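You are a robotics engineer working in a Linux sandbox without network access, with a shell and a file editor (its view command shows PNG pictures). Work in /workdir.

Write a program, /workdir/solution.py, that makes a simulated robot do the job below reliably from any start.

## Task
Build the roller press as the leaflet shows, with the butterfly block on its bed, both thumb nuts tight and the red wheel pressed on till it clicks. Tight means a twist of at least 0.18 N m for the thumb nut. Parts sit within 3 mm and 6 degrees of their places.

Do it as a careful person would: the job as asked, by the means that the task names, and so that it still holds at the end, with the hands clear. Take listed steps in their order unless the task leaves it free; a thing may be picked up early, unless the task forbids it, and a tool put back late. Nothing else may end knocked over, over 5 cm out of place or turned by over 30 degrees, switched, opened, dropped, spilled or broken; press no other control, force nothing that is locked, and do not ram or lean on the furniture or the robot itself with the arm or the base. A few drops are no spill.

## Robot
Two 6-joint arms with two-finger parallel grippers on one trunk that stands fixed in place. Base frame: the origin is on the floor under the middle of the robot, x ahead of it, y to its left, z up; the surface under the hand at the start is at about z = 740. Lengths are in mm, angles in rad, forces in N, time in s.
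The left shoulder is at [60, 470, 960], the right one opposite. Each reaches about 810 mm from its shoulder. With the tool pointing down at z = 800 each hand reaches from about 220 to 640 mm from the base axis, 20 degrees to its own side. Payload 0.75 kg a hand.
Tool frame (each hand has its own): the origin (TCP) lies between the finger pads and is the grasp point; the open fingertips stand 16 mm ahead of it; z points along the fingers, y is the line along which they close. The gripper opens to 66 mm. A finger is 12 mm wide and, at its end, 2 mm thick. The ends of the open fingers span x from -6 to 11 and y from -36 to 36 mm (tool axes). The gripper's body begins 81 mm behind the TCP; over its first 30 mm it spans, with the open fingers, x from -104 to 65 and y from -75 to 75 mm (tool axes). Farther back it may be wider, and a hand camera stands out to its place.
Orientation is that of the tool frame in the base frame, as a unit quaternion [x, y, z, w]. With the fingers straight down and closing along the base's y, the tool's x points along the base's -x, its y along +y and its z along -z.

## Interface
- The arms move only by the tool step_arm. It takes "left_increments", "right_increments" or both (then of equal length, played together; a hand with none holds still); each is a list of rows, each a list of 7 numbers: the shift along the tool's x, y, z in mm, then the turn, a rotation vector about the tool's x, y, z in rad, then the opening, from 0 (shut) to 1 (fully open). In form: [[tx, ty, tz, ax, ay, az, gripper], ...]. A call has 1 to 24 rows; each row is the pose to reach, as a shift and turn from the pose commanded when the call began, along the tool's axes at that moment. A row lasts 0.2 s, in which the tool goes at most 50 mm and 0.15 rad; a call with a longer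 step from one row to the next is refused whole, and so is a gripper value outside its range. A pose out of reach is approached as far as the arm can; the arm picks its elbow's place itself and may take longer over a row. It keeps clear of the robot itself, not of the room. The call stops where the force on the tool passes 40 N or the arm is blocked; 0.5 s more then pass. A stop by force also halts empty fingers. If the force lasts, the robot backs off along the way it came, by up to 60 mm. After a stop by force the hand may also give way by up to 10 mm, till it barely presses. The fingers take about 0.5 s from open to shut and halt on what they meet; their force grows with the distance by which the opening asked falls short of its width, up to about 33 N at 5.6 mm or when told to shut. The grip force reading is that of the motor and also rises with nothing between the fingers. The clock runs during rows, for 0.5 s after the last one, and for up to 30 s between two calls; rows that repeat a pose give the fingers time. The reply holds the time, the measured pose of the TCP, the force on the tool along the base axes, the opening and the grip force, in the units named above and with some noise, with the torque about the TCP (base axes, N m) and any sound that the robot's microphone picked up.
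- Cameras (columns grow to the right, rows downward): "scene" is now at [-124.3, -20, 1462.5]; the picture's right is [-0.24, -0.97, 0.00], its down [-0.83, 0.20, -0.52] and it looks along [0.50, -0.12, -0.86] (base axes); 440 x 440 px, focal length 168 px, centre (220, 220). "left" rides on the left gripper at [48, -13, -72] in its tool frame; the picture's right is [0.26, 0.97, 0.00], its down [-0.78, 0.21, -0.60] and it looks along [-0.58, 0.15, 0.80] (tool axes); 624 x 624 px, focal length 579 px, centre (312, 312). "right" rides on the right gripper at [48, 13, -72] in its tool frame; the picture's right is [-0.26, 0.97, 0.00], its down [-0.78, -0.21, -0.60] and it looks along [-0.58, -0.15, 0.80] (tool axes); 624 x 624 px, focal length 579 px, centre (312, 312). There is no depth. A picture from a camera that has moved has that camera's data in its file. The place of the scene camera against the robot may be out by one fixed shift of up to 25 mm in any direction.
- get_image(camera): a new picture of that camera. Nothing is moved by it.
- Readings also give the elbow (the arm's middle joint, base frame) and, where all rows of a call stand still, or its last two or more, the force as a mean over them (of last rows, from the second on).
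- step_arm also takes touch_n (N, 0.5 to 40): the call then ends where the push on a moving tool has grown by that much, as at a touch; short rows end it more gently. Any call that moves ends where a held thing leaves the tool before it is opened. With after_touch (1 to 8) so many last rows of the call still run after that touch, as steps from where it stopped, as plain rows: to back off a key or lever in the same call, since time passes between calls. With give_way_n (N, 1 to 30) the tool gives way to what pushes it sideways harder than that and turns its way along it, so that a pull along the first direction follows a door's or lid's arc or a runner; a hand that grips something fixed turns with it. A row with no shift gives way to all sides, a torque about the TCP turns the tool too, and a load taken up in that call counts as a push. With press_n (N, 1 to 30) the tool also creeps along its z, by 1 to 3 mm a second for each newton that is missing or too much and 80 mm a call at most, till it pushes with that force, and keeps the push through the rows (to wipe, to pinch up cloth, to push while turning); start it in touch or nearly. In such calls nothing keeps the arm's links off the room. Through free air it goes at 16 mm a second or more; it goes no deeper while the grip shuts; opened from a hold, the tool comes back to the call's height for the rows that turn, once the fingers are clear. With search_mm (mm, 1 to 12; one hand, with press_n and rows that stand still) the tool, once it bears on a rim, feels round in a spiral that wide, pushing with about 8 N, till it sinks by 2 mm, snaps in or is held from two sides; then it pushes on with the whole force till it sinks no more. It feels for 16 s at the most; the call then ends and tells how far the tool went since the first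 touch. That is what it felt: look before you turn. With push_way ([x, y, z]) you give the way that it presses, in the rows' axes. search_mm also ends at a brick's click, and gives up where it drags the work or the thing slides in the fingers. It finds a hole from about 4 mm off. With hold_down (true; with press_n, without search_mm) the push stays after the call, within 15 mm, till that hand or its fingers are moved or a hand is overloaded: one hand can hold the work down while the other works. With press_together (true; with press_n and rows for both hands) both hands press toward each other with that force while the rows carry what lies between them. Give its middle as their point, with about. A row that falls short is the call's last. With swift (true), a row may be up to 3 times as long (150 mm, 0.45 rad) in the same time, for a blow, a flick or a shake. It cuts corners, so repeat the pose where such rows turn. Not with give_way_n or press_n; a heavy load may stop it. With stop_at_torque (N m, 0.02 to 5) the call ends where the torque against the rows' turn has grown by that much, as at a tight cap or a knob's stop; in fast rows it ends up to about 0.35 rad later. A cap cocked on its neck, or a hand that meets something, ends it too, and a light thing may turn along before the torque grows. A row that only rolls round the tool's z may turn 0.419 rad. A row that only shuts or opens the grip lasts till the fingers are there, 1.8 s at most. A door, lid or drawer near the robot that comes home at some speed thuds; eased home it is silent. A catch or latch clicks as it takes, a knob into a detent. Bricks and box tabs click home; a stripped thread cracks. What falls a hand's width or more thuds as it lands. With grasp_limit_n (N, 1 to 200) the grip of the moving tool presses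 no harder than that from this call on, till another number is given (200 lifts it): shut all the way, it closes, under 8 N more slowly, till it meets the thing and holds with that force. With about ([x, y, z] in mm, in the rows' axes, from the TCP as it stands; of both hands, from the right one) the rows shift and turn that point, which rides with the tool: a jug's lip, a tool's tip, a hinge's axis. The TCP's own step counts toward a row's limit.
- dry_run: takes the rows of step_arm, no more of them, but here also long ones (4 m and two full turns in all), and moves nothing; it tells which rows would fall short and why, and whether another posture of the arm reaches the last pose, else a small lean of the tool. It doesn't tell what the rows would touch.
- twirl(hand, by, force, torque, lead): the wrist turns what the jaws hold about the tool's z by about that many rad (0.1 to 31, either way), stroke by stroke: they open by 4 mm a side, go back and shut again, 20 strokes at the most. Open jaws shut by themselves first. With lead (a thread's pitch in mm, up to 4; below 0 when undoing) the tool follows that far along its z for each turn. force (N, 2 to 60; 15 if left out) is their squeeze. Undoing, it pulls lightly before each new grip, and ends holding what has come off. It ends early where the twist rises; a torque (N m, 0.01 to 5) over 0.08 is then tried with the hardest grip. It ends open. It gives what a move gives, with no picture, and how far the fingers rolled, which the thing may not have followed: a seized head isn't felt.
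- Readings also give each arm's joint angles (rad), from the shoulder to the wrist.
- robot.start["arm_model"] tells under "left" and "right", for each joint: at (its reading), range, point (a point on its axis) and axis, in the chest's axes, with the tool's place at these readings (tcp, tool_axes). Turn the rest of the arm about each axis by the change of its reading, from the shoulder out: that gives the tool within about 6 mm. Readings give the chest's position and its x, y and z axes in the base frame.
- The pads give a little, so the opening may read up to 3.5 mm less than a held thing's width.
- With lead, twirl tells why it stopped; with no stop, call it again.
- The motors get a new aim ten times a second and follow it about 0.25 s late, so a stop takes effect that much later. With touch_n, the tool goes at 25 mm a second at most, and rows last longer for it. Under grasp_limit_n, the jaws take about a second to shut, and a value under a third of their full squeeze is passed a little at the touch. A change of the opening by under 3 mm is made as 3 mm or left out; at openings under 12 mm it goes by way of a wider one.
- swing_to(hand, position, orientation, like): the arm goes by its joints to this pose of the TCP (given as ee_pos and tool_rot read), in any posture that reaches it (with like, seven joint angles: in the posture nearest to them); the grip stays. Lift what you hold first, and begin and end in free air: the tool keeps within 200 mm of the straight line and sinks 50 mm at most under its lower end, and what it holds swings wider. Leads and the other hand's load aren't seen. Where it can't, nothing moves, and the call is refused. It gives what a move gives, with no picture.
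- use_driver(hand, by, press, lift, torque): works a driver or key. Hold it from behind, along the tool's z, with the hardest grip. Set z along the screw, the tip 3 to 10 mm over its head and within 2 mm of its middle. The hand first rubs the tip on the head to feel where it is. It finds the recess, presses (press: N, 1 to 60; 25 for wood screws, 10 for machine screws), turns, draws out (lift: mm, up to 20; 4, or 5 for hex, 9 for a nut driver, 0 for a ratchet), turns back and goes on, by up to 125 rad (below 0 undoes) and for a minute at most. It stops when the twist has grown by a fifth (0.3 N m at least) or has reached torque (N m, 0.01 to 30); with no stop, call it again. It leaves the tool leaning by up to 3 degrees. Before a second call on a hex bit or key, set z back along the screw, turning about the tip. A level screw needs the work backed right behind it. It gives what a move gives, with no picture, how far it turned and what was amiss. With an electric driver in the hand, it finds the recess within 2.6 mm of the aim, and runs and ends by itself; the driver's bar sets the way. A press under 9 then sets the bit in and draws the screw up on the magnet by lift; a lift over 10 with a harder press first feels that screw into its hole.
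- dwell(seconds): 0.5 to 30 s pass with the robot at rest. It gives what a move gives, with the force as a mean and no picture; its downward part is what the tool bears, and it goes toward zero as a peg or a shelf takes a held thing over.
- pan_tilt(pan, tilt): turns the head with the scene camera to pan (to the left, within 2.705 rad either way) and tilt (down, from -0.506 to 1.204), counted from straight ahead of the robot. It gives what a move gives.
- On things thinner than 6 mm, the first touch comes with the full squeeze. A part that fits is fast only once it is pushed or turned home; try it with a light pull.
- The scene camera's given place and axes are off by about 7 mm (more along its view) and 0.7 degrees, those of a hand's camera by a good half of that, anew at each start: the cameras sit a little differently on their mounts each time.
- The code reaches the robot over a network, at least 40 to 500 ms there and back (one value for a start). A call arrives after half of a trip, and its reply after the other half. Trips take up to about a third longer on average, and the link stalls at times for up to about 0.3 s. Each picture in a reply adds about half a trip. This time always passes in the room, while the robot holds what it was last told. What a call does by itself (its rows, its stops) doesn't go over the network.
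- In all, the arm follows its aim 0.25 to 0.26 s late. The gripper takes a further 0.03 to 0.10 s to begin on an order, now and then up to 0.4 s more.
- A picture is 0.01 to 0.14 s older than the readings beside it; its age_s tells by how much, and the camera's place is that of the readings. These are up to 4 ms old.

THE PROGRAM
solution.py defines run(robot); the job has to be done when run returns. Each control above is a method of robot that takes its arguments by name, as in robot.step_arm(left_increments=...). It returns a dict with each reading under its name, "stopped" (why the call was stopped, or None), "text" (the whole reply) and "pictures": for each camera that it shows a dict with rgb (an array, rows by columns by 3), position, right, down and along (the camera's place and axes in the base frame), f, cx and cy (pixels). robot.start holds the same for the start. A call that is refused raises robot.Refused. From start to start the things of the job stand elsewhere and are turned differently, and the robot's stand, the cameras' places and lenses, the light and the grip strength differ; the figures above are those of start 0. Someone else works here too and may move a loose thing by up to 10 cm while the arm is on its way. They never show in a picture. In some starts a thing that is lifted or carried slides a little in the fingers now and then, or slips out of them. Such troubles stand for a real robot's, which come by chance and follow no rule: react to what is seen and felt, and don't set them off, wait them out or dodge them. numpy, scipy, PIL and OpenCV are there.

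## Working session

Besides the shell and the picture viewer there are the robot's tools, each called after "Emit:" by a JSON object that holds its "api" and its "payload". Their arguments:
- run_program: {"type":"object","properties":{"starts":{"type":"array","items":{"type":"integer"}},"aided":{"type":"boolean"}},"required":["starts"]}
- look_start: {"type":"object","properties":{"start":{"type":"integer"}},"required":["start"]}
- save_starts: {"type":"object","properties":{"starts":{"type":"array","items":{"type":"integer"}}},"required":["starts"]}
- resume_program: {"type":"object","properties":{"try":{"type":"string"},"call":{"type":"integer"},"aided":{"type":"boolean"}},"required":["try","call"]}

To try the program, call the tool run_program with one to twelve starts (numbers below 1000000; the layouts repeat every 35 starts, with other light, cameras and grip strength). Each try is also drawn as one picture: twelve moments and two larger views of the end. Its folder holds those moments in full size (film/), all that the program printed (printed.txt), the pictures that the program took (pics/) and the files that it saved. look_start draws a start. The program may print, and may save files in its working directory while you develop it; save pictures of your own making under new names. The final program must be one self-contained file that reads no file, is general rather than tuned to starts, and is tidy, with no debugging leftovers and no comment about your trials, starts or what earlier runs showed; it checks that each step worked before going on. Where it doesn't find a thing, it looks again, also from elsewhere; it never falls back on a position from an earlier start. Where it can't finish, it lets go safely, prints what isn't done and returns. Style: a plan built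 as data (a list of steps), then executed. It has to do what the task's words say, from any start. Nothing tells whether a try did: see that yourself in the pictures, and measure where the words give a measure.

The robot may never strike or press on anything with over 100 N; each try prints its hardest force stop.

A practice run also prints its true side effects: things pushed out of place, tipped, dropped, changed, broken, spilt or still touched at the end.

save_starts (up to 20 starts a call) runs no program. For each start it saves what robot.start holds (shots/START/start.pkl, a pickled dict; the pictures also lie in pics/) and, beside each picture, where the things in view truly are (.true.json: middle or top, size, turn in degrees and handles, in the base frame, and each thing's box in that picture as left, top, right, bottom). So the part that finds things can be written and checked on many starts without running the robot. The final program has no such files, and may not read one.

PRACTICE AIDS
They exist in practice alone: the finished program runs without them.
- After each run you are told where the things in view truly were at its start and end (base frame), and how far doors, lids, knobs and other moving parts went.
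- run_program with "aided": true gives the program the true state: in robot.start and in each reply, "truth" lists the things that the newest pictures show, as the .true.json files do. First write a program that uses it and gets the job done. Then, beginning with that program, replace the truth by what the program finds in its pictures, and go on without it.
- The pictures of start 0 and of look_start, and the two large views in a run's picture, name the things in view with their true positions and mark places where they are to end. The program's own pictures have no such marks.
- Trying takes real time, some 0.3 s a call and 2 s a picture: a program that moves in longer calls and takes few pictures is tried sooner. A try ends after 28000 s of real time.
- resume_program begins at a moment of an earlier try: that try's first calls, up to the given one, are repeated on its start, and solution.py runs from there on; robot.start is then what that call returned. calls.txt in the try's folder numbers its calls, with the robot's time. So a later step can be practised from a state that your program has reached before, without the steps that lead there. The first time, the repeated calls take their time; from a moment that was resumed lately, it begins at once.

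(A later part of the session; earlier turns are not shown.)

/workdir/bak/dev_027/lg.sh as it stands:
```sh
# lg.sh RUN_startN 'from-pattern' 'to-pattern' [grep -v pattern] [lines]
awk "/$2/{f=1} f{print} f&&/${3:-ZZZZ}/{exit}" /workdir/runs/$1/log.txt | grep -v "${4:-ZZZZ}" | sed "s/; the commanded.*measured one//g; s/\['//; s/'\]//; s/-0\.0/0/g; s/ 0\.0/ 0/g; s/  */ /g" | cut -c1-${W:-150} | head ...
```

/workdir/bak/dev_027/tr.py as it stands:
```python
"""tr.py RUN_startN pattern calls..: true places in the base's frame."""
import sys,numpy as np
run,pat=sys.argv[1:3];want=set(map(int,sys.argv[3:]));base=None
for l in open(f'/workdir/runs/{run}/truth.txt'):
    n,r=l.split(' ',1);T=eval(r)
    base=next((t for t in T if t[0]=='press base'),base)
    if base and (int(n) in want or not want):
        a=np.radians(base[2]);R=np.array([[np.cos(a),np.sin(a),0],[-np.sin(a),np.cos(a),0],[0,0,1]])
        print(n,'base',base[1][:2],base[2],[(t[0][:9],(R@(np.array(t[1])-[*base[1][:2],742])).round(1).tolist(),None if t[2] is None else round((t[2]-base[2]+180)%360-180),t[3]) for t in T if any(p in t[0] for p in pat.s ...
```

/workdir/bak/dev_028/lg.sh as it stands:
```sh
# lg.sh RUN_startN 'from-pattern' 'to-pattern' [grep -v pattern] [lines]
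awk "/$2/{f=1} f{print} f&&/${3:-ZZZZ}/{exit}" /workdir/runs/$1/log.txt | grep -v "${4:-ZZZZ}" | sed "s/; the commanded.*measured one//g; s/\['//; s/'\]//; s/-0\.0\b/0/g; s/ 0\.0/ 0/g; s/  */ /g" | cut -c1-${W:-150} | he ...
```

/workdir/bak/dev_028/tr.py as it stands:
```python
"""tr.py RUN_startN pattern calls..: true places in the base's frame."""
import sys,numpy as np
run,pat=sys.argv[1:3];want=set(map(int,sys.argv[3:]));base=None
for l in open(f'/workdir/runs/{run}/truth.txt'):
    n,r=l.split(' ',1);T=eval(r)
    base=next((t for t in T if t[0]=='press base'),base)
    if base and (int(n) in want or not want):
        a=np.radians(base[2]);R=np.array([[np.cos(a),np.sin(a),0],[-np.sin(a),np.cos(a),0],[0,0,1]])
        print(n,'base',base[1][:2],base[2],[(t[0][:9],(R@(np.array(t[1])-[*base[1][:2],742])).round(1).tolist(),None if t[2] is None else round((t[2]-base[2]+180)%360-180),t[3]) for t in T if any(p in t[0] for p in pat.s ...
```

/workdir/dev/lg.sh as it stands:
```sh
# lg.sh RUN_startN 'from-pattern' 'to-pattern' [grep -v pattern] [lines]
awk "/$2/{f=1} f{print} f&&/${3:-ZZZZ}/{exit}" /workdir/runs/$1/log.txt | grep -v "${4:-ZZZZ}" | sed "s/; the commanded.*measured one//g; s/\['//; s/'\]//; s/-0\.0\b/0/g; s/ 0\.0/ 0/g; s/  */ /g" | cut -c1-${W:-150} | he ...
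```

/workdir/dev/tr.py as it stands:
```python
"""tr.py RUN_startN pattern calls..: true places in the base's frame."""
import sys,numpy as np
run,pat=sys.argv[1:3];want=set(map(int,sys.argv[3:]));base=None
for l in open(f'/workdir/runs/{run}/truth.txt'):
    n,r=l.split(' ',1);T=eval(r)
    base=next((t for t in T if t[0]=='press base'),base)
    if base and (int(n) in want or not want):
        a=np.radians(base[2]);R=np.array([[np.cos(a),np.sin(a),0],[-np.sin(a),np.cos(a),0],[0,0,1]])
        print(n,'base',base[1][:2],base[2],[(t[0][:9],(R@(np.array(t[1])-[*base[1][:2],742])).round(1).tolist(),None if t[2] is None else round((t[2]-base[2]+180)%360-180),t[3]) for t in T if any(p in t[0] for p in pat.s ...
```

```bash
cd /workdir/dev && cat scout.py x_spy.py x_try.py x_dev.py mk.py rp.py off.py ed.py
```

```text
from layout import *
from body import *


class Scout:
    """Takes the arms about safely and finds things with their cameras."""

    def __init__(self, robot):
        self.robot, self.body = robot, Body(robot)
        self.belief = self.body.belief
        self.world, self.head = World(self.belief, self.body.arms), Head(self.belief, robot.start)
        self.dice, self.intent = np.random.default_rng(0), []
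        self.lenses = {arm: Picture(robot.start["pictures"][arm.name], arm, []) for arm in self.body.arms}

    def look(self, eye):
        return self.world.picture(self.robot.get_image(camera=eye.name)["pictures"][eye.name], eye)

    def held(self, arm):
        return [thing for thing in self.world.things if thing.carrier is arm]

    def room(self, arm, also=()):
        return room_in(self.world, *self.held(arm), also=arm_solids(self.body.other(arm)) + list(also))

    def travel(self, arm, q):
        """Takes an arm to a posture by a clear path. False if there is none."""
        paths = route(arm, q, self.room(arm), self.held(arm))
        for path, speed in zip(paths or (), (18, 32, 14)):
            if len(path):
                self.body.follow(arm, path, speed)
        return paths is not None

    def go(self, arm, q):
        """Takes an arm to a posture; the other arm makes way if need be, unless its hand is busy."""
        if np.isnan(q).any():
            raise Trouble(f"a pose is out of the {arm.name} arm's reach")
        other = self.body.other(arm)
        busy = other.opening < OPEN
        stays = busy or Room(arm_solids(other)).gap(movers(arm, q, self.held(arm)), 70) >= 70
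        if not (stays and self.travel(arm, q) or not busy and self.park(other) and self.travel(arm, q)):
            raise Trouble(f"no clear path for the {arm.name} arm")

    def park(self, arm):
        return abs(arm.q - parked(arm)).max() < 0.1 or self.travel(arm, parked(arm))

    def sight(self, arm, camera, points, blockers):
        """Which points an arm's camera would show from a pose."""
        back = inv(camera)
        fingers = [(solid, T, 2) for solid, T in hand_solids(inv(arm.lens.value), arm.width)[:2]]
        return self.lenses[arm].shows(apply(back, points), fingers + [(solid, back @ T, 1) for solid, T in blockers])

    def visit(self, arm, choices, also=()):
        """Takes an arm to the first of some postures that is clear, also of the solids given. False if none is."""
        room = self.room(arm, also)
        for q in choices:
            if room.gap(movers(arm, q, self.held(arm)), 25) >= 25 and self.travel(arm, q):
                self.body.relax(arm)
                return True
        return False

    def face(self, arm, focus, subjects, also=(), bearings=range(-60, 61, 15), slopes=(25, 35, 45, 55), distances=(230, 280, 330, 390)):
        """Turns an arm's camera on the focus from where it best shows the subjects' edges near there."""
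        q, cameras = views(arm, focus, bearings, slopes, distances)
        standing = [(thing.shape, thing.pose()) for thing in self.world.real() if thing.carrier not in self.body.arms]
        blockers = [(shape, T) for shape, T in standing if np.linalg.norm(apply(T, shape.middle) - focus) < 200]
        blockers += [(ROBOT_PLATE, np.eye(4)), *also]
        worth = np.array([1 / np.linalg.norm(camera[:3, 3] - focus) for camera in cameras]) * np.exp(-0.3 * abs(q - arm.q).max(1))
        for shape, T in subjects:
            points = apply(T, shape.probes)
            points = points[np.argsort(np.linalg.norm(points - focus, axis=1))[:300]][::4]
            others = [(solid, P) for solid, P in blockers if not np.allclose(P, T)]
            worth *= [self.sight(arm, camera, points, others).mean() + 0.02 for camera in cameras]
        return self.visit(arm, q[np.argsort(-worth)], also)

    def study(self, eye, kinds=PARTS):
        """Takes a picture, checks the known things against it and seeks those that are missing."""
        picture = self.look(eye)
        self.world.review(picture)
        for kind in kinds:
            if sum(thing.credit > 0.6 for thing in self.world.of(kind)) < kind.count:
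                self.world.search(picture, kind)

    def get_bearings(self):
        """Finds the base and its surroundings, and learns from it how the arms and cameras truly sit."""
        for arm in self.body.arms:
            self.body.regain(arm)
            self.body.follow(arm, [parked(arm)])
            self.world.match_fingers(self.look(arm))
        self.study(self.head, (LEAFLET, BASE, BOARD))
        base = self.find(BASE)
        base.lay_flat()
        for arm in self.body.arms:
            for bearing in (-35, 0, 35):
                if self.face(arm, base.middle(), [(base.shape, base.pose())], bearings=(bearing - 10, bearing, bearing + 10),
                             slopes=(40, 50, 60), distances=(300, 360)):
                    self.study(arm, (BOARD,))
            self.park(arm)

    def sweep(self, kinds, done, near=None, most=24):
        """Looks over the table from one place after another, first near a point if given, till done() holds."""
        if done():
            return True
        x, y = self.world.middle()
        grid = np.array([(a, b, TABLE + 15) for a in np.arange(x - 170, x + 330, 40) for b in np.arange(y - 520, y + 460, 40)])
        grid = grid[[self.world.on_table(point) for point in grid]]
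        need = np.where(grid[:, 0] < x + 160, 1, 0.3)
        if near is not None:
            need = 0.02 * need + np.exp(-(np.linalg.norm(grid - near, axis=1) / 90) ** 2)
        options = []
        for arm in self.body.arms:
            for focus in self.dice.permutation(grid)[::5]:
                for q, camera in zip(*views(arm, focus, (-30, 0, 30), (50, 65, 80), (320,))):
                    close = np.linalg.norm(grid - camera[:3, 3], axis=1) < 430
                    options.append((arm, q, close & self.sight(arm, camera, grid, [])))
        for _ in range(most):
            if done():
                return True
            options.sort(key=lambda option: -(option[2] @ need) * np.exp(-0.15 * abs(option[1] - option[0].q).max()))
            while options and not self.visit(options[0][0], [options[0][1]]):
                options.pop(0)
            if options:
                arm, _, shown = options.pop(0)
                self.study(arm, kinds)
                known = [(thing.shape, thing.pose()) for thing in self.world.real() if not thing.kind.fixed]
                camera = arm.camera()
                screens = [(solid, T) for solid, T in known if solid.radius > 22]
                clear = self.sight(arm, camera, grid, screens) | np.any([solid.distance(apply(inv(T), grid)) < 5 for solid, T in known], axis=0)
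                need *= np.where(shown, np.where(clear, 0.3, 0.7), 1)
        return done()

    def loose(self, kind, credit=0.25):
        return [thing for thing in self.world.of(kind) if thing.carrier is None and thing.credit > credit]

    def recount(self):
        """Looks round the places where things have gone missing."""
        for kind, near in list(self.world.missed.items()):
            if kind in PARTS:
                self.sweep([kind], lambda: sum(thing.credit > 0.3 for thing in self.world.of(kind)) == kind.count, near, 10)
        self.world.missed = {}

    def find(self, kind):
        """A loose thing of a kind; if none is known, it is looked for."""
        if not self.sweep([kind], lambda: self.loose(kind)):
            raise Trouble(f"no {kind.name} is to be seen")
        return self.loose(kind)[0]

    def survey(self):
        kinds = (*PARTS, BOARD)
        self.sweep(kinds, lambda: all(len(self.loose(kind, 0.4)) == kind.count for kind in kinds), most=20)
        self.world.missed = {}
        self.world.stands = [apply(thing.pose(), thing.shape.corners) for thing in self.world.real()
                             if thing.kind in (CHEEK, REST, DRIVE, ROLLER, WHEEL, BED, BRIDGE)]
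def f1(v): return ' '.join(f'{x:.1f}' for x in np.ravel(v))
def cur():
    return getattr(JOB, 'step', None)
def rel(t):
    st = cur()
    if st is not None and st.thing is t and np.linalg.norm((JOB.target(st) - t.pose())[:3, 3]) < 110: return 'off ' + f1(six(inv(JOB.target(st)) @ t.pose()))
    return f1(six(t.pose()))
def _watch(self, eye, *things):
    picture = self.look(eye); fits = []
    for t in things:
        fits.append(self.world.match(picture, t))
    overlay(self.world, picture, f'o{SPY.n:04d}', list(things))
    say('  see', eye.name[0], ' | '.join(f'{t.kind.name[:5]} ' + (f'e{f.edges*100:.0f} p{f.paint*100:.0f} s{f.share*100:.0f} u{f.surprise:.0f}' if f else 'none') for t, f in zip(things, fits)), rel(things[-1]))
    if SPY.truth:
        with open('truth.txt', 'a') as f: print(SPY.n, [(t['name'], t['centre'], t.get('yaw'), t.get('tilt')) for t in SPY.truth], file=f)
    return fits[-1]
Hands.watch = _watch
spy_on(World, 'review', after=lambda w, r, p: overlay(w, p, f'o{SPY.n:04d}'))
def _exam(w, f, p, t):
    if sys._getframe(2).f_code.co_name != 'review':
        overlay(w, p, f'o{SPY.n:04d}', [t]); say('  exam', t.kind.name, f'e{f.edges*100:.0f} p{f.paint*100:.0f} s{f.share*100:.0f} u{f.surprise:.0f}' if f else 'none', rel(t))
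spy_on(World, 'examine', after=_exam)
spy_on(World, 'forget', before=lambda w, t: say('FORGET', t.kind.name, f1(t.middle())))
spy_on(World, 'fit_slid', after=lambda w, r, p, t, f: r and say('  SLID', f'{f.quality:.2f}->{r.quality:.2f}'))
spy_on(World, 'fit_shoved', after=lambda w, r, p, t, f: r and t.credit > 1 and say('  SHOVED', t.kind.name, f'{f.quality:.2f}->{r.quality:.2f}'))
def state(a): return f'{[rel(t) for t in JOB.held(a)]} F {f1(a.force)} w {a.width}'
spy_on(Hands, 'release', before=lambda s, a, *r: say('release', state(a)))
spy_on(Body, 'advance', after=lambda b, r, a, p, t, *x, **k: say('   adv', state(a) if JOB.held(a) else f1(t - apply(a.tool(), p))))
spy_on(Job, 'site_base', after=lambda s, r: (say('SITED', f1(six(s.base.pose())), 'for', f1(six(s.site))), checkpoint('sited')))
spy_on(Scout, 'survey', after=lambda s, r: say('SURVEY', [(k.name, len(s.loose(k, .4))) for k in (*PARTS, BOARD) if len(s.loose(k, .4)) != k.count]))
def _sent(b, r, aims, **k):
    with open('motors.txt', 'a') as f:
        for a in aims: print(SPY.n, int(a.name == 'left'), *a.q, *a.aim, *a.way, *b.reply[a.name + '_ft_force'], *b.reply[a.name + '_torque'], a.width, file=f)
spy_on(Body, 'send', after=_sent)
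def _trouble(self, *a): say('TROUBLE', *a); Exception.__init__(self, *a)
Trouble.__init__ = _trouble
START = int((re.findall(r'start(\d+)', os.getcwd()) or [0])[-1])

def lean(T): return round(np.degrees(np.arccos(-T[2, 2])))
spy_on(Hands, 'clasp', before=lambda s, a, t, b, k: say('take', a.name, t.kind.name, 'lean', lean(b.tools[k]), 'w', b.options[k][0].width, f1(six(t.pose()))), after=lambda s, r, a, t, b, k: say('  took', a.width, f1(six(inv(a.tool()) @ t.pose() @ r))))
spy_on(Job, 'bring', after=lambda s, r, st, out, *a, **k: say(f'   bring {out}', state(st.thing.carrier)))
spy_on(Job, 'attend', after=lambda s, r, st, out: say('  attend eyes', len(s.eyes), 'q', f1(st.thing.carrier.q)))
spy_on(Job, 'enter', after=lambda s, r, st, a: say('  ENTERED' if r else '  not in', st.kind.name, f1(a)))
spy_on(World, 'retrieve', after=lambda w, r, p, b: say('RETRIEVE', f1(six(b.pose()))))
def tool_off(a): return f1(six(inv(JOB.target(cur())) @ a.tool() @ PAD))
spy_on(Body, 'orbit', after=lambda b, r, a, x, w: say(f'    roll {x:.2f} q {a.q[5]:.3f} tw {a.twist:.3f} w {a.width} F', f1(a.force), '|', tool_off(a)))
spy_on(Job, 'wind_on', after=lambda s, r, st, a: say('  TIGHT' if r else '  stroke'))
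def _strive(b, r, aims):
    if len(aims) > 1 and cur() is not None and cur().kind is WHEEL: say('   push', *[f'{a.name[0]} F {f1(a.force @ JOB.base.pose()[:3, :3])} at {tool_off(a)} w {a.width}' for a in aims])
spy_on(Body, 'strive', after=_strive)
def _fit(s, st): s.step = st; say('STEP', s.steps.index(st), st.kind.name)
spy_on(Job, 'fit', before=_fit, after=lambda s, r, st: (say('DONE', st.kind.name, rel(st.thing)), checkpoint(st.kind.name)))
spy_on(Job, 'behold', after=lambda s, r, st: say('BEHOLD', r, len(s.eyes)))
for name in ('screw', 'press_on'): spy_on(Job, name, before=lambda s, st: checkpoint('before ' + st.ending))
START = int((re.findall(r'start(\d+)', os.getcwd()) or [0])[-1])
LIMIT = 2400
def run(robot):
    S = begin(robot, Job)
    plan = plan_for(S)
    try:
        S.at = getattr(S, 'at', -1) + 0
        for S.at in range(max(S.at, 0), len(plan)):
            if SPY.clock > LIMIT or not S.persist(*plan[S.at][1:], tries=4): say('GIVE UP'); break
        else: S.at += 1
        S.persist(S.stand_clear, tries=2)
    except Exception: say(traceback.format_exc()); print(traceback.format_exc()[-300:])
    print('left:', len(plan) - S.at, plan[S.at][0] if S.at < len(plan) else '')
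import os, re, sys, time, pickle, io, base64, zlib, traceback
from PIL import Image
np.set_printoptions(precision=2, suppress=True, linewidth=200)
cv2.setNumThreads(1)
G_ = globals()
def _names():
    out = {}
    for k, v in list(G_.items()):
        if isinstance(v, (Kind, Solid)) or (isinstance(v, type) and v.__module__ == Kind.__module__): out[id(v)] = k
        if isinstance(v, Kind): out[id(v.shape)] = k + '.shape'
    return out
def dumps(obj, robot):
    N = _names(); N[id(robot)] = 'ROBOT'; f = io.BytesIO(); p = pickle.Pickler(f)
    p.persistent_id = lambda o: N.get(id(o))
    class P(pickle.Pickler):
        def persistent_id(self, o): return N.get(id(o))
    P(f).dump(obj); return f.getvalue()
def loads(b, robot):
    class U(pickle.Unpickler):
        def persistent_load(self, k): return robot if k == 'ROBOT' else eval(k, G_)
    return U(io.BytesIO(b)).load()
class Spy:
    """Counts calls and logs them."""
    def __init__(self, robot, n=0):
        self.r, self.n, self.start, self.Refused, self.truth, self.clock = robot, n, robot.start, robot.Refused, robot.start.get('truth'), 0
        self.f, self.seen = open('log.txt', 'w'), set()
    def log(self, *a): print(f'[{self.n} {self.clock:.0f}]', *a, file=self.f, flush=True)
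    def __getattr__(self, name):
        def call(**k):
            self.n += 1
            r = getattr(self.r, name)(**k)
            self.clock = r.get('clock', self.clock)
            if name == 'get_image': self.truth = r.get('truth')
            odd = [l for l in r['text'].split('\n') if l.strip() and not l.startswith(('left_', 'right_', 'chest', 'head', 'clock')) and 'joints allow' not in l]
            if name != 'get_image' and (r.get('stopped') or [l for l in odd if re.sub(r'[-\d.]+', '', l) not in self.seen or re.search('click|thud|crack|reach|left the', l)] or name == 'twirl'):
                self.log(name, {a: b for a, b in k.items() if name == 'twirl'}, 'STOP:' + str(r['stopped']) if r.get('stopped') else '', '|'.join(odd))
                self.seen |= {re.sub(r'[-\d.]+', '', l) for l in odd}
            return r
        return call
def overlay(w, pic, name, things=None):
    im = cv2.resize(pic.rgb, None, fx=1.5, fy=1.5, interpolation=cv2.INTER_CUBIC)
    for t in things or [t for t in w.real() if t.kind is not BOARD]:
        u = pic.edge_lines(t.shape, inv(pic.pose()) @ t.pose(), w.blockers(pic, t), 400)[0]
        for p in (u + .5) * 1.5 - .5: cv2.circle(im, tuple((p * 16).astype(int)), 12, (255, 0, 255), -1, cv2.LINE_AA, 4)
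    Image.fromarray(im if pic.eye.name == 'scene' else im[::-1, ::-1]).save(name + '.jpg', quality=88)
def say(*a): SPY.log(*a)
def ypr(T): return Rotation.from_matrix(T[:3, :3]).as_euler('xyz', True)
def six(T): return np.r_[T[:3, 3], ypr(T)].round(1)
def spy_on(cls, name, after=None, before=None):
    f = getattr(cls, name)
    def g(self, *a, **k):
        if before: before(self, *a, **k)
        r = f(self, *a, **k)
        if after: after(self, r, *a, **k)
        return r
    setattr(cls, name, g)
def begin(robot, make):
    global SPY, JOB
    if 'STATE' in G_:
        SPY = Spy(robot, STATE_N); JOB = loads(open(STATE, 'rb').read(), SPY)
    else:
        SPY = Spy(robot); JOB = make(SPY)
    return JOB
def checkpoint(tag):
    open(f'cp_{SPY.n}.pkl', 'wb').write(dumps(JOB, SPY)); say('CHECKPOINT', tag, f'cpu {time.process_time():.0f}')
import sys
from build import build
mods='geo belief arm body shape parts sight world reach layout scout'.split()+[m for m in ('hands','job') if __import__('os').path.exists(f'/workdir/dev/{m}.py')]
head='import os\nos.environ["OPENBLAS_NUM_THREADS"]="1"\n'
extra=''
if len(sys.argv)>3:
    import glob
    extra=f"\nSTATE='{glob.glob(f'/workdir/runs/{sys.argv[2]}*/cp_{sys.argv[3]}.pkl')[0]}';STATE_N={sys.argv[3]}\n"
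build(mods+['main','x_dev','x_spy',sys.argv[1]],extra=extra,head=head)
"""Offline replay: exec(open('rp.py').read()); S=load(run,n); pic=picture(S,run,call)"""
exec(open('off.py').read())
import json
def set_arms(S,run,call):
    m=np.loadtxt(f'/workdir/runs/{run}/motors.txt')
    for a in S.body.arms:
        r=m[(m[:,0]<call)&(m[:,1]==(a.name=='left'))][-1]; a.q,a.aim,a.width=r[2:8],r[8:14],r[26]
def picture(S,run,call):
    calls=[int(l.split()[0]) for l in open(f'/workdir/runs/{run}/calls.txt') if 'get_image' in l]
    fs=sorted((f for f in glob.glob(f'/workdir/runs/{run}/pics/*.png') if '/000_' not in f),key=lambda f:int(f.split('/')[-1].split('_')[0]))
    f=fs[calls.index(call)-len(calls)]; name=f.split('_')[-1][:-4]
    set_arms(S,run,call)
    d=json.load(open(f[:-3]+'json')); L=S.lenses[getattr(S.body,name)]
    return S.world.picture(dict(rgb=np.array(Image.open(f).convert('RGB')),f=L.f,cx=L.centre[0]+.5,cy=L.centre[1]+.5),getattr(S.body,name))
def zoom(S,pic,things,k=4,half=130,gamma=.6,at=None):
    c=pic.pixels(apply(inv(pic.pose()),things[0].middle() if at is None else at)).astype(int).clip(half,624-half)
    im=(255*(pic.rgb/255)**gamma).astype(np.uint8)[c[1]-half:c[1]+half,c[0]-half:c[0]+half]
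    im=cv2.resize(im,None,fx=k,fy=k,interpolation=cv2.INTER_CUBIC); raw=im.copy()
    for t in things:
        u=pic.edge_lines(t.shape,inv(pic.pose())@t.pose(),S.world.blockers(pic,t),600)[0]
        for p in (u-c+half+.5)*k-.5: cv2.circle(im,tuple((p*16).astype(int)),16,(255,0,255),-1,cv2.LINE_AA,4)
    return raw[::-1,::-1],im[::-1,::-1]
"""Offline: exec the current dev build and load a checkpoint:  exec(open('off.py').read()); S=load('018',125)"""
import glob,os,sys
os.environ["OPENBLAS_NUM_THREADS"]="1"
import build as _b
_b.build('geo belief arm body shape parts sight world reach layout scout hands job x_dev'.split(),out='/tmp/off_sol.py')
exec(compile(open('/tmp/off_sol.py').read(),'/tmp/off_sol.py','exec'))
def load(run,n,robot=None): return loads(open(glob.glob(f'/workdir/runs/{run}/cp_{n}.pkl')[0],'rb').read(),robot)
def sub(f,*pairs):
    s=open(f).read()
    for a,b in zip(pairs[::2],pairs[1::2]):
        assert s.count(a)==1,(f,a,s.count(a))
        s=s.replace(a,b)
    open(f,'w').write(s)
```

```bash
cd /workdir/dev && cat dims.py | head -60; cat flow.py | head -70; grep -i -h -o ".\{60\}nut.\{80\}" ../runs/028_start30/*.txt | grep -v "^\[" | grep -iv "thumb nut', \|STEP\|take" | head -5; ls ../runs/028_start30 | grep -v "jpg\|pkl"
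```

```text
exec(open('rp.py').read())
SM=loads(open('/tmp/samples.pkl','rb').read(),None)
class Eye: q=None; name='x'
def tune(name,make,p,steps=(.6,.3),only=None):
    rows=[(Picture(dict(rgb=r[9],f=r[10],cx=r[11][0]+.5,cy=r[11][1]+.5),Eye,[]),r[4],r[5]) for r in SM[name][:22]]
    def score(p):
        sh=make(**p); fs=[pic.fit(sh,T,np.diag(spread(.7,.5)**2),B,known=True) for pic,T,B in rows]
        return np.mean([f.edges for f in fs if f])
    best=score(p); s0=best; p0=dict(p)
    for st in steps:
        for k in only or p:
            for sg in (1,-1):
                moved=False
                while True:
                    q=dict(p);q[k]=round(p[k]+sg*st,2); s=score(q)
                    if s>best+0.0015: best,p,moved=s,q,True
                    else: break
                if moved: break
    print(name,f'{s0:.3f}->{best:.3f}',{k:(p0[k],p[k]) for k in p if p[k]!=p0[k]},flush=True); return p
def bed(w=28,l=85,t=8,h=12,ox=26,ix=22,sh=0,a=80.6,b=76.6,c=39,d=35):
    a,b,c,d=a+sh,b+sh,c+sh,d+sh
    frame=[box(-ox,ox,-a,-b,t,h),box(-ox,ox,-c,-d,t,h)]+mirrored([box(ix,ox,-b,-c,t,h)],0)
    return Shape([box(-w,w,-l,l,0,t)]+frame,["dark"],step=2.5)
def blk(x=21,y=18,h=12,z=13.5,dy=0):
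    wing = np.array([(1.6, 8.3), (5, 11.4), (10, 13.7), (14, 13.9), (16.5, 12.7), (17.8, 10.6), (16.9, 6.2), (13.3, 1.9),
                     (8.3, -1.1), (11.6, -6.8), (12, -9.6), (10.7, -11.7), (7.6, -12.2), (4, -10.4), (2, -8.6)])+(0,dy)
    return Shape([box(-x,x,-y,y,0,h)], ["warm"], [(flat(np.vstack([wing, wing[::-1] * (-1, 1)]), 2, z), UP, "teal")])
def rest(a=20,z1=33,b=34,z2=48,z3=55,t=6,e=29,z4=61):
    head = prism([(-a, z1), (a, z1), (b, z2), (b, z3), (-b, z3), (-b, z2)], 1, -t, t)
    ear = prism([(e, z3), (b, z3), (b, z4), (e+1.6, z4), (e, z4-1.6)], 1, -t, t)
    return Shape([box(-a, a, -t, t, 0, z1), head] + mirrored([ear], 0), ["white"])
def nut(r=12.5,h1=13.5,r2=11.3,h=15,r0=12.5):
    return Shape([np.vstack([prism(circle(r), 2, 1, h1), flat(circle(r2), 2, h),flat(circle(r0),2,0)])], ["gold"], step=1.5, spin=2)
def wheel(r=24.6,a=8,r2=23.6,b=9):
    return Shape([np.vstack([prism(circle(r, n=32), 0, -a, a), prism(circle(r2, n=32), 0, -b, b)])], ["red"], [(flat(circle(4.4, n=12), 0, -b), (-1, 0, 0), "")], spin=0)
def bridge(x=82,y=25,r=6,h=10,hr=4.7,hx=68,hy=16):
    return Shape([prism(rounded(x, y, r), 2, 0, h)], ["green"], [(flat(circle(hr, s*hx, s*hy, 12), 2, h), UP, "") for s in (1,-1)], step=2.5)
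def cheek(s=8.1,b=25,w=28,h=100,t=7):
    prong = prism([(s, b), (w, b), (w, h), (s+2, h), (s, h-2)], 0, -t, t)
    return Shape(mirrored([prong], 1) + [box(-t, t, -w, w, 0, b)], ["green"])
def slider(paint,below):
    def make(height,x=10.5,g=7.5,b=7.7,w=13,n=10,y0=2.1,y2=6.4):
        (z0), (y1, z1) = (height - n), (4.6, height - 7)
        halves = ([(0, 0), (b, 0), (b, z0), (0, z0)], [(y0, z0), (b, z0), (b, z1), (y1, z1)], [(y1, z1), (b, z1), (b, height), (y2, height)])
        pieces = [prism(half, 0, -x, x) for half in halves] + mirrored([box(g, x, b, w, 0, height)], 0)
        pieces = [piece * (1, 1, -1) + (0, 0, height) if below else piece for piece in mirrored(pieces, 1)]
        return Shape(pieces, [paint], step=1.5)
    return make
def roller(paint):
    def make(reach,r=15,l=33,a=4,e=60): return Shape([prism(circle(r, n=32), 0, -l, l), prism(circle(a, n=16), 0, -e, reach)], [paint, "steel"], spin=0)
    return make
import inspect
def dflt(f,**k): return {**{n:p.default for n,p in inspect.signature(f).parameters.items()},**k}
jobs=[('bed',bed,{}),('butterfly block',blk,{}),('bed rest',rest,{}),('thumb nut',nut,{}),('wheel',wheel,{}),('bridge',bridge,{}),('cheek',cheek,{}),('bearing',slider('gold',False),dict(height=20)),('pressure block',slider('black',True),dict(height=26)),('top roller',roller('blue'),dict(reach=60)),('drive roller',roller('steel'),dict(reach=96))]
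for n,f,k in jobs[int(os.environ['K'])::2]: tune(n,f,dflt(f,**k))
"""Flow test with a perfect kinematic robot and no vision:  python3 flow.py layouts..."""
from fakeworld import *
from main import *
import job as J, hands as H, traceback
class F: quality=.8;share=.8;good=True;surprise=0
World.match=World.examine=lambda s,p,t:F
Scout.look=lambda s,e:None
Arm.pressing=lambda s,q,f,rub=1:s.aim
Arm.at_ease=lambda s:s.aim
Arm.learn=lambda *a:None
Body.regain=lambda s,a:setattr(a,'adrift',False)
Arm.lag=lambda s:np.zeros(6)
LOG=[]
def send(self,aims,**k):
    for a,rows in aims.items():
        P=chain(np.array([a.aim,*rows]))[-1]
        d=np.array([untwist(inv(x)@y) for x,y in zip(P,P[1:])])
        pure=abs(d[:,:5]).max()<1e-6;assert abs(rows[-1][5]-a.aim[5])<3.1 or len(rows)>24
        assert np.linalg.norm(d[:,:3],axis=1).max()<50 and np.linalg.norm(d[:,3:],axis=1).max()<(.41 if pure else .15),'row too long'
        assert not pure or abs(rows[-1][5]-a.aim[5])<3.1
        S.clock+=.2*len(rows)+.8*(1+len(rows)//24)
        a.aim=rows[-1];q=a.aim
        for _ in range(3): q=a.aim-a.lead(q,a.way)
        a.q=q
        if a.opening==0: a.width=a.want
        else: a.width=a.opening
        names=[x.name for x in traceback.extract_stack()]
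        a.twist=0
        if 'wind_on' in names and S.offset(S.step)[0]<1.2 and a.q[5]>0: a.twist=-.35
        if 'push_home' in names: self.clicks+=1
        if not S.held(a) and not {'travel','clasp','grip','relax','push_home','screw'}&set(names):
            g=S.room(a).gap(movers(a,a.q,[]),2)
            if g<.5: LOG.append(f'!{names[-4]}{g:.1f}')
Body.send=send
tk=Hands.clasp
def clasp(s,a,t,b,k):
    a.want=b.options[k][0].width;LOG.append(f'{a.name[0]}{np.degrees(np.arccos(-b.tools[k][2,2]*.999999)):.0f}');return tk(s,a,t,b,k)
Hands.clasp=clasp
at=Job.attend
def attend(s,st,out):
    at(s,st,out);LOG.append(f'q{st.thing.carrier.q[2]:.2f}'+('' if len(s.eyes)>1 else '-BLIND'))
Job.attend=attend
for i in map(int,sys.argv[1:]):
    t0=time.time();B,W=world_of(i)
    class R:
        start=B.robot.start
        class Refused(Exception): pass
    S=Job(R);S.body,S.world,S.belief,S.clock=B,W,B.belief,0
    S.lenses={a:Picture(R.start['pictures'][a.name],a,[]) for a in B.arms}
    W.of(BASE)[0].place.value[2,3]=742
    for a in B.arms: a.adrift=False;B.follow(a,[parked(a)])
    W.stands=[apply(t.pose(),t.shape.corners) for t in W.real() if t.kind in (CHEEK,REST,DRIVE,ROLLER,WHEEL,BED,BRIDGE)]
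    LOG.clear();ok=True
    for name,action,*st in plan_for(S)[2:]:
        if st: S.step=st[0]
        if name.startswith('fit'):
            st0=st[0];LOG.append('|'+st0.kind.name[:2])
            if not S.loose(st0.kind):
                t=Thing(st0.kind,S.belief,st0.place,spread(1,1));t.carrier=S.base;t.credit=2;W.things.append(t);st0.thing=t;LOG.append('?');continue
        if not (ok:=S.persist(action,*st,tries=2)): break
    S.persist(S.stand_clear,tries=1)
    print(i,ok,' '.join(LOG),f'{S.clock:.0f}s cpu{time.time()-t0:.0f}',flush=True)
calls.txt
film
film.png
log.txt
motors.txt
pics
printed.txt
solution.py
truth.txt
```

```bash
cd /workdir/dev && W=170 sh lg.sh 028_start8 'STEP 8' 'STEP 9' 'xxxx' 70; python3 tr.py 028_start8 'bed,butterfly block' | head -5
```

```text
[678 1066] STEP 8 butterfly block
[678 1066] take right butterfly block lean 21 w 36 665.6 -460.2 745.4 -11.7 -2.5 162.6
[680 1072] exam butterfly block e56 p89 s94 u5 665.4 -460.2 745.4 -11.8 -2.1 162.6
[682 1075] see r butte e54 p88 s98 u1 665.3 -460.2 745.6 -11.9 -2.0 162.6
[684 1078] adv -0.2 1.5 1.0
[686 1081] took 35.0 0.9 1.5 -1.0 -0.2 0.7 -0.1
[688 1082] see r butte e50 p79 s87 u0 665.5 -463.6 765.3 -11.4 -3.0 162.3
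[693 1098] see r butte e46 p73 s87 u0 off -1.4 -1.5 22.2 -0.4 0 -0.2
[696 1104] see l base e76 p94 s44 u1 | bed e44 p99 s64 u7 | butte e73 p70 s76 u2 off -0.9 -0.4 21.3 -0.1 0.6 -0.3
[697 1104] see r base e84 p70 s4 u5 | bed e39 p96 s9 u7 | butte e46 p74 s87 u4 off -1.0 -0.3 21.3 -0.1 0.6 -0.3
[697 1104] attend eyes 2 q 1.0 0.8 1.0 -0.4 1.2 1.4
[698 1107] bring 11 off 1.2 -0.1 11.6 -0.2 0.1 -0.1 F 1.0 1.9 1.8 w 35.0
[699 1107] see l base e75 p94 s43 u0 | bed e42 p96 s57 u8 | butte e70 p75 s83 u1 off 1.7 -0.2 11.8 -0.2 0.1 0
[700 1107] see r base e66 p70 s5 u2 | bed e46 p98 s11 u4 | butte e49 p75 s87 u7 off 1.6 0.4 11.4 0 -0.2 -0.1
[701 1110] adv off -0.4 -2.2 4.7 -0.7 0.3 -0.1 F 0.2 0 4.5 w 35.0
[702 1110] see l base e73 p94 s43 u0 | bed e55 p98 s53 u3 | butte e73 p73 s66 u0 off 1.3 -1.5 5.2 -1.7 0.6 0.5
[703 1110] see r base e51 p70 s3 u0 | bed e42 p100 s13 u4 | butte e50 p74 s87 u1 off 1.2 -1.4 5.1 -1.6 0.5 0.4
[703 1110] not in butterfly block 0 0 0
[705 1114] bring 15 off 0.4 -1.2 13.9 -0.4 -0.1 0.1 F -5.8 -9.4 -0.4 w 35.0
[706 1114] see l base e76 p95 s44 u0 | bed e48 p98 s59 u3 | butte e70 p71 s76 u3 off -0.6 -2.7 14.3 0.9 0.7 -0.8
[707 1114] see r base e81 p70 s3 u0 | bed e41 p98 s10 u7 | butte e49 p75 s87 u3 off -0.9 -2.4 14.2 1.2 0.6 -1.2
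[708 1117] bring 11 off -0.5 -3.2 12.9 -0.6 -0.2 0.1 F 7.3 11.3 -2.5 w 35.0
[709 1117] see l base e72 p94 s44 u0 | bed e48 p99 s58 u0 | butte e64 p72 s81 u0 off -0.1 -3.2 13.0 -0.6 -0.2 0.1
[710 1117] see r base e83 p70 s3 u1 | bed e41 p99 s8 u8 | butte e50 p74 s87 u0 off -0.1 -3.2 13.0 -0.5 -0.2 0
[711 1120] bring 9 off -0.5 -2.0 11.7 -0.7 0.2 -0.1 F 7.1 10.1 -1.8 w 35.0
[712 1120] see l base e74 p94 s43 u0 | bed e48 p97 s57 u0 | butte e66 p71 s82 u1 off -0.3 -2.2 11.8 -0.6 0.2 -0.1
[713 1120] see r base e74 p70 s3 u0 | bed e31 p100 s10 u7 | butte e50 p74 s87 u0 off -0.3 -2.2 11.7 -0.6 0.2 -0.1
[714 1123] bring 7.5 off 0.6 2.2 5.5 0.4 -0.2 0.1 F -0.6 -1.6 3.4 w 35.0
[715 1123] see l base e74 p95 s43 u0 | bed e47 p99 s54 u0 | butte e75 p76 s81 u1 off 0.6 2.2 5.7 0.4 -0.1 0.1
[716 1123] see r base e78 p70 s5 u2 | bed e23 p96 s17 u1 | butte e51 p74 s87 u1 off 1.0 2.1 5.7 0.3 -0.2 0
[717 1125] adv off 0.1 -0.6 1.6 -0.1 0.2 0.5 F -3.8 -2.9 5.0 w 35.0
[718 1125] see l base e74 p95 s43 u0 | bed e50 p98 s48 u5 | butte e67 p75 s57 u3 off 1.2 1.4 1.4 -1.0 0.2 1.7
[719 1125] see r base e55 p70 s4 u0 | bed e36 p99 s19 u4 | butte e49 p73 s78 u1 off 1.4 1.3 1.5 -1.1 0.2 1.7
[719 1125] ENTERED butterfly block 0.3 -0.7 0
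[720 1128] bring -0.5 off 1.1 -1.7 1.3 0.1 0.2 0.2 F -5.1 -9.9 2.5 w 35.0
[721 1128] see l base e72 p95 s43 u0 | bed e55 p99 s49 u5 | butte e63 p74 s50 u6 off 1.0 1.2 0.4 -1.5 0.1 1.1
[722 1128] see r base e56 p70 s2 u2 | bed e31 p97 s19 u3 | butte e48 p74 s78 u7 off 1.2 1.1 0.5 -1.4 0.1 1.1
[724 1132] bring 2.5 off 1.4 0.4 1.1 -0.2 0 0.2 F -7.1 -9.5 0.5 w 35.0
[725 1132] see l base e76 p94 s41 u0 | bed e55 p98 s53 u3 | butte e70 p77 s48 u2 off -0.2 -0.1 1.6 1.8 -0.2 -1.9
[726 1132] see r base e60 p70 s2 u1 | bed e38 p97 s20 u20 | butte e48 p75 s77 u5 off 0.1 -0.2 1.9 2.2 0.1 -1.6
[727 1136] bring -1.5 off 0.6 -2.2 1.3 -0.2 0 0.1 F 7.3 11.3 -0.9 w 35.0
[728 1136] see l base e73 p94 s41 u0 | bed e49 p99 s45 u4 | butte e71 p71 s54 u0 off 3.7 -2.3 1.6 -0.9 -1.2 1.0
[729 1136] see r base none | bed e28 p98 s18 u11 | butte e48 p74 s79 u1 off 3.7 -2.3 1.6 -0.9 -1.2 1.0
[731 1140] bring 2.5 off 3.2 -0.9 1.6 0.2 -0.2 0 F -6.4 -8.9 0 w 35.0
[732 1140] see l base e74 p94 s41 u1 | bed e54 p98 s48 u2 | butte e70 p73 s51 u1 off 3.2 1.0 1.6 -0.5 0.3 0.2
[733 1140] see r base e57 p70 s2 u1 | bed e40 p99 s19 u10 | butte e47 p75 s79 u2 off 3.2 1.0 1.6 -0.5 0.3 0.2
[734 1142] bring -2.5 off 3.3 -2.5 0.7 -0.2 0 0.3 F -8.0 -10.3 5.0 w 35.0
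[735 1142] see l base e74 p95 s41 u0 | bed e55 p98 s49 u4 | butte e67 p73 s50 u1 off 4.1 -0.4 1.3 -1.4 -0.3 -0.2
[736 1142] see r base none | bed e24 p99 s15 u8 | butte e49 p75 s78 u5 off 3.9 -0.3 1.2 -1.0 -0.1 0
[738 1147] bring 2.5 off 3.4 -1.1 1.4 0.1 -0.2 0.1 F -8.0 -10.1 1.0 w 35.0
[739 1147] see l base e75 p96 s40 u0 | bed e55 p98 s51 u2 | butte e68 p76 s48 u4 off 1.5 1.0 0.9 -0.7 0.7 0.1
[740 1147] see r base none | bed e38 p99 s19 u18 | butte e50 p75 s78 u3 off 1.9 0.9 1.0 -0.5 0.6 0.1
[741 1149] bring -2.5 off 2.1 -2.1 0.5 -0.2 0 0.4 F -8.5 -10.2 3.8 w 35.0
[742 1149] see l base e73 p95 s40 u0 | bed e51 p97 s49 u1 | butte e75 p78 s45 u1 off 2.2 -1.8 0.7 -0.7 -1.2 -0.8
[743 1149] see r base none | bed e48 p99 s18 u9 | butte e50 p76 s77 u7 off -0.4 -0.8 0.1 -0.2 -0.6 -0.2
[743 1149] release off -0.4 -0.8 0.1 -0.2 -0.6 -0.2 F -8.5 -10.2 3.8 w 35.0
[748 1157] see l base e72 p95 s44 u0 | bed e48 p98 s57 u7 | butte e67 p90 s89 u6 off 0.1 2.1 -0.2 -0.4 -0.2 0.4
[749 1157] see r base e84 p70 s7 u7 | bed e47 p97 s23 u10 | butte e69 p89 s76 u5 off 1.3 1.4 0.8 -0.3 0 0.1
[749 1157] DONE butterfly block off 1.3 1.4 0.8 -0.3 0 0.1
[749 1157] CHECKPOINT butterfly block cpu 156
[749 1157] STEP 9 top roller
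78 base [531.0, -43.0] 157.0 []
106 base [413.0, -83.0] 162.0 []
109 base [413.0, -83.0] 162.0 []
113 base [413.0, -83.0] 162.0 []
119 base [413.0, -83.0] 162.0 []Traceback (most recent call last):
  File "/workdir/dev/tr.py", line 9, in <module>
    print(n,'base',base[1][:2],base[2],[(t[0][:9],(R@(np.array(t[1])-[*base[1][:2],742])).round(1).tolist(),None if t[2] is None else round((t[2]-base[2]+180)%360-180),t[3]) for t in T if any(p in t[0] for p in pat.split(',')) and np.linalg.norm(np.subtract(t[1],base[1]))<150])
    ~~~~~^^^^^^^^^^^^^^^^^^^^^^^^^^^^^^^^^^^^^^^^^^^^^^^^^^^^^^^^^^^^^^^^^^^^^^^^^^^^^^^^^^^^^^^^^^^^^^^^^^^^^^^^^^^^^^^^^^^^^^^^^^^^^^^^^^^^^^^^^^^^^^^^^^^^^^^^^^^^^^^^^^^^^^^^^^^^^^^^^^^^^^^^^^^^^^^^^^^^^^^^^^^^^^^^^^^^^^^^^^^^^^^^^^^^^^^^^^^^^^^^^^^^^^^^^^^^^^^^^^^^^^^^^^^^^
BrokenPipeError: [Errno 32] Broken pipe
```

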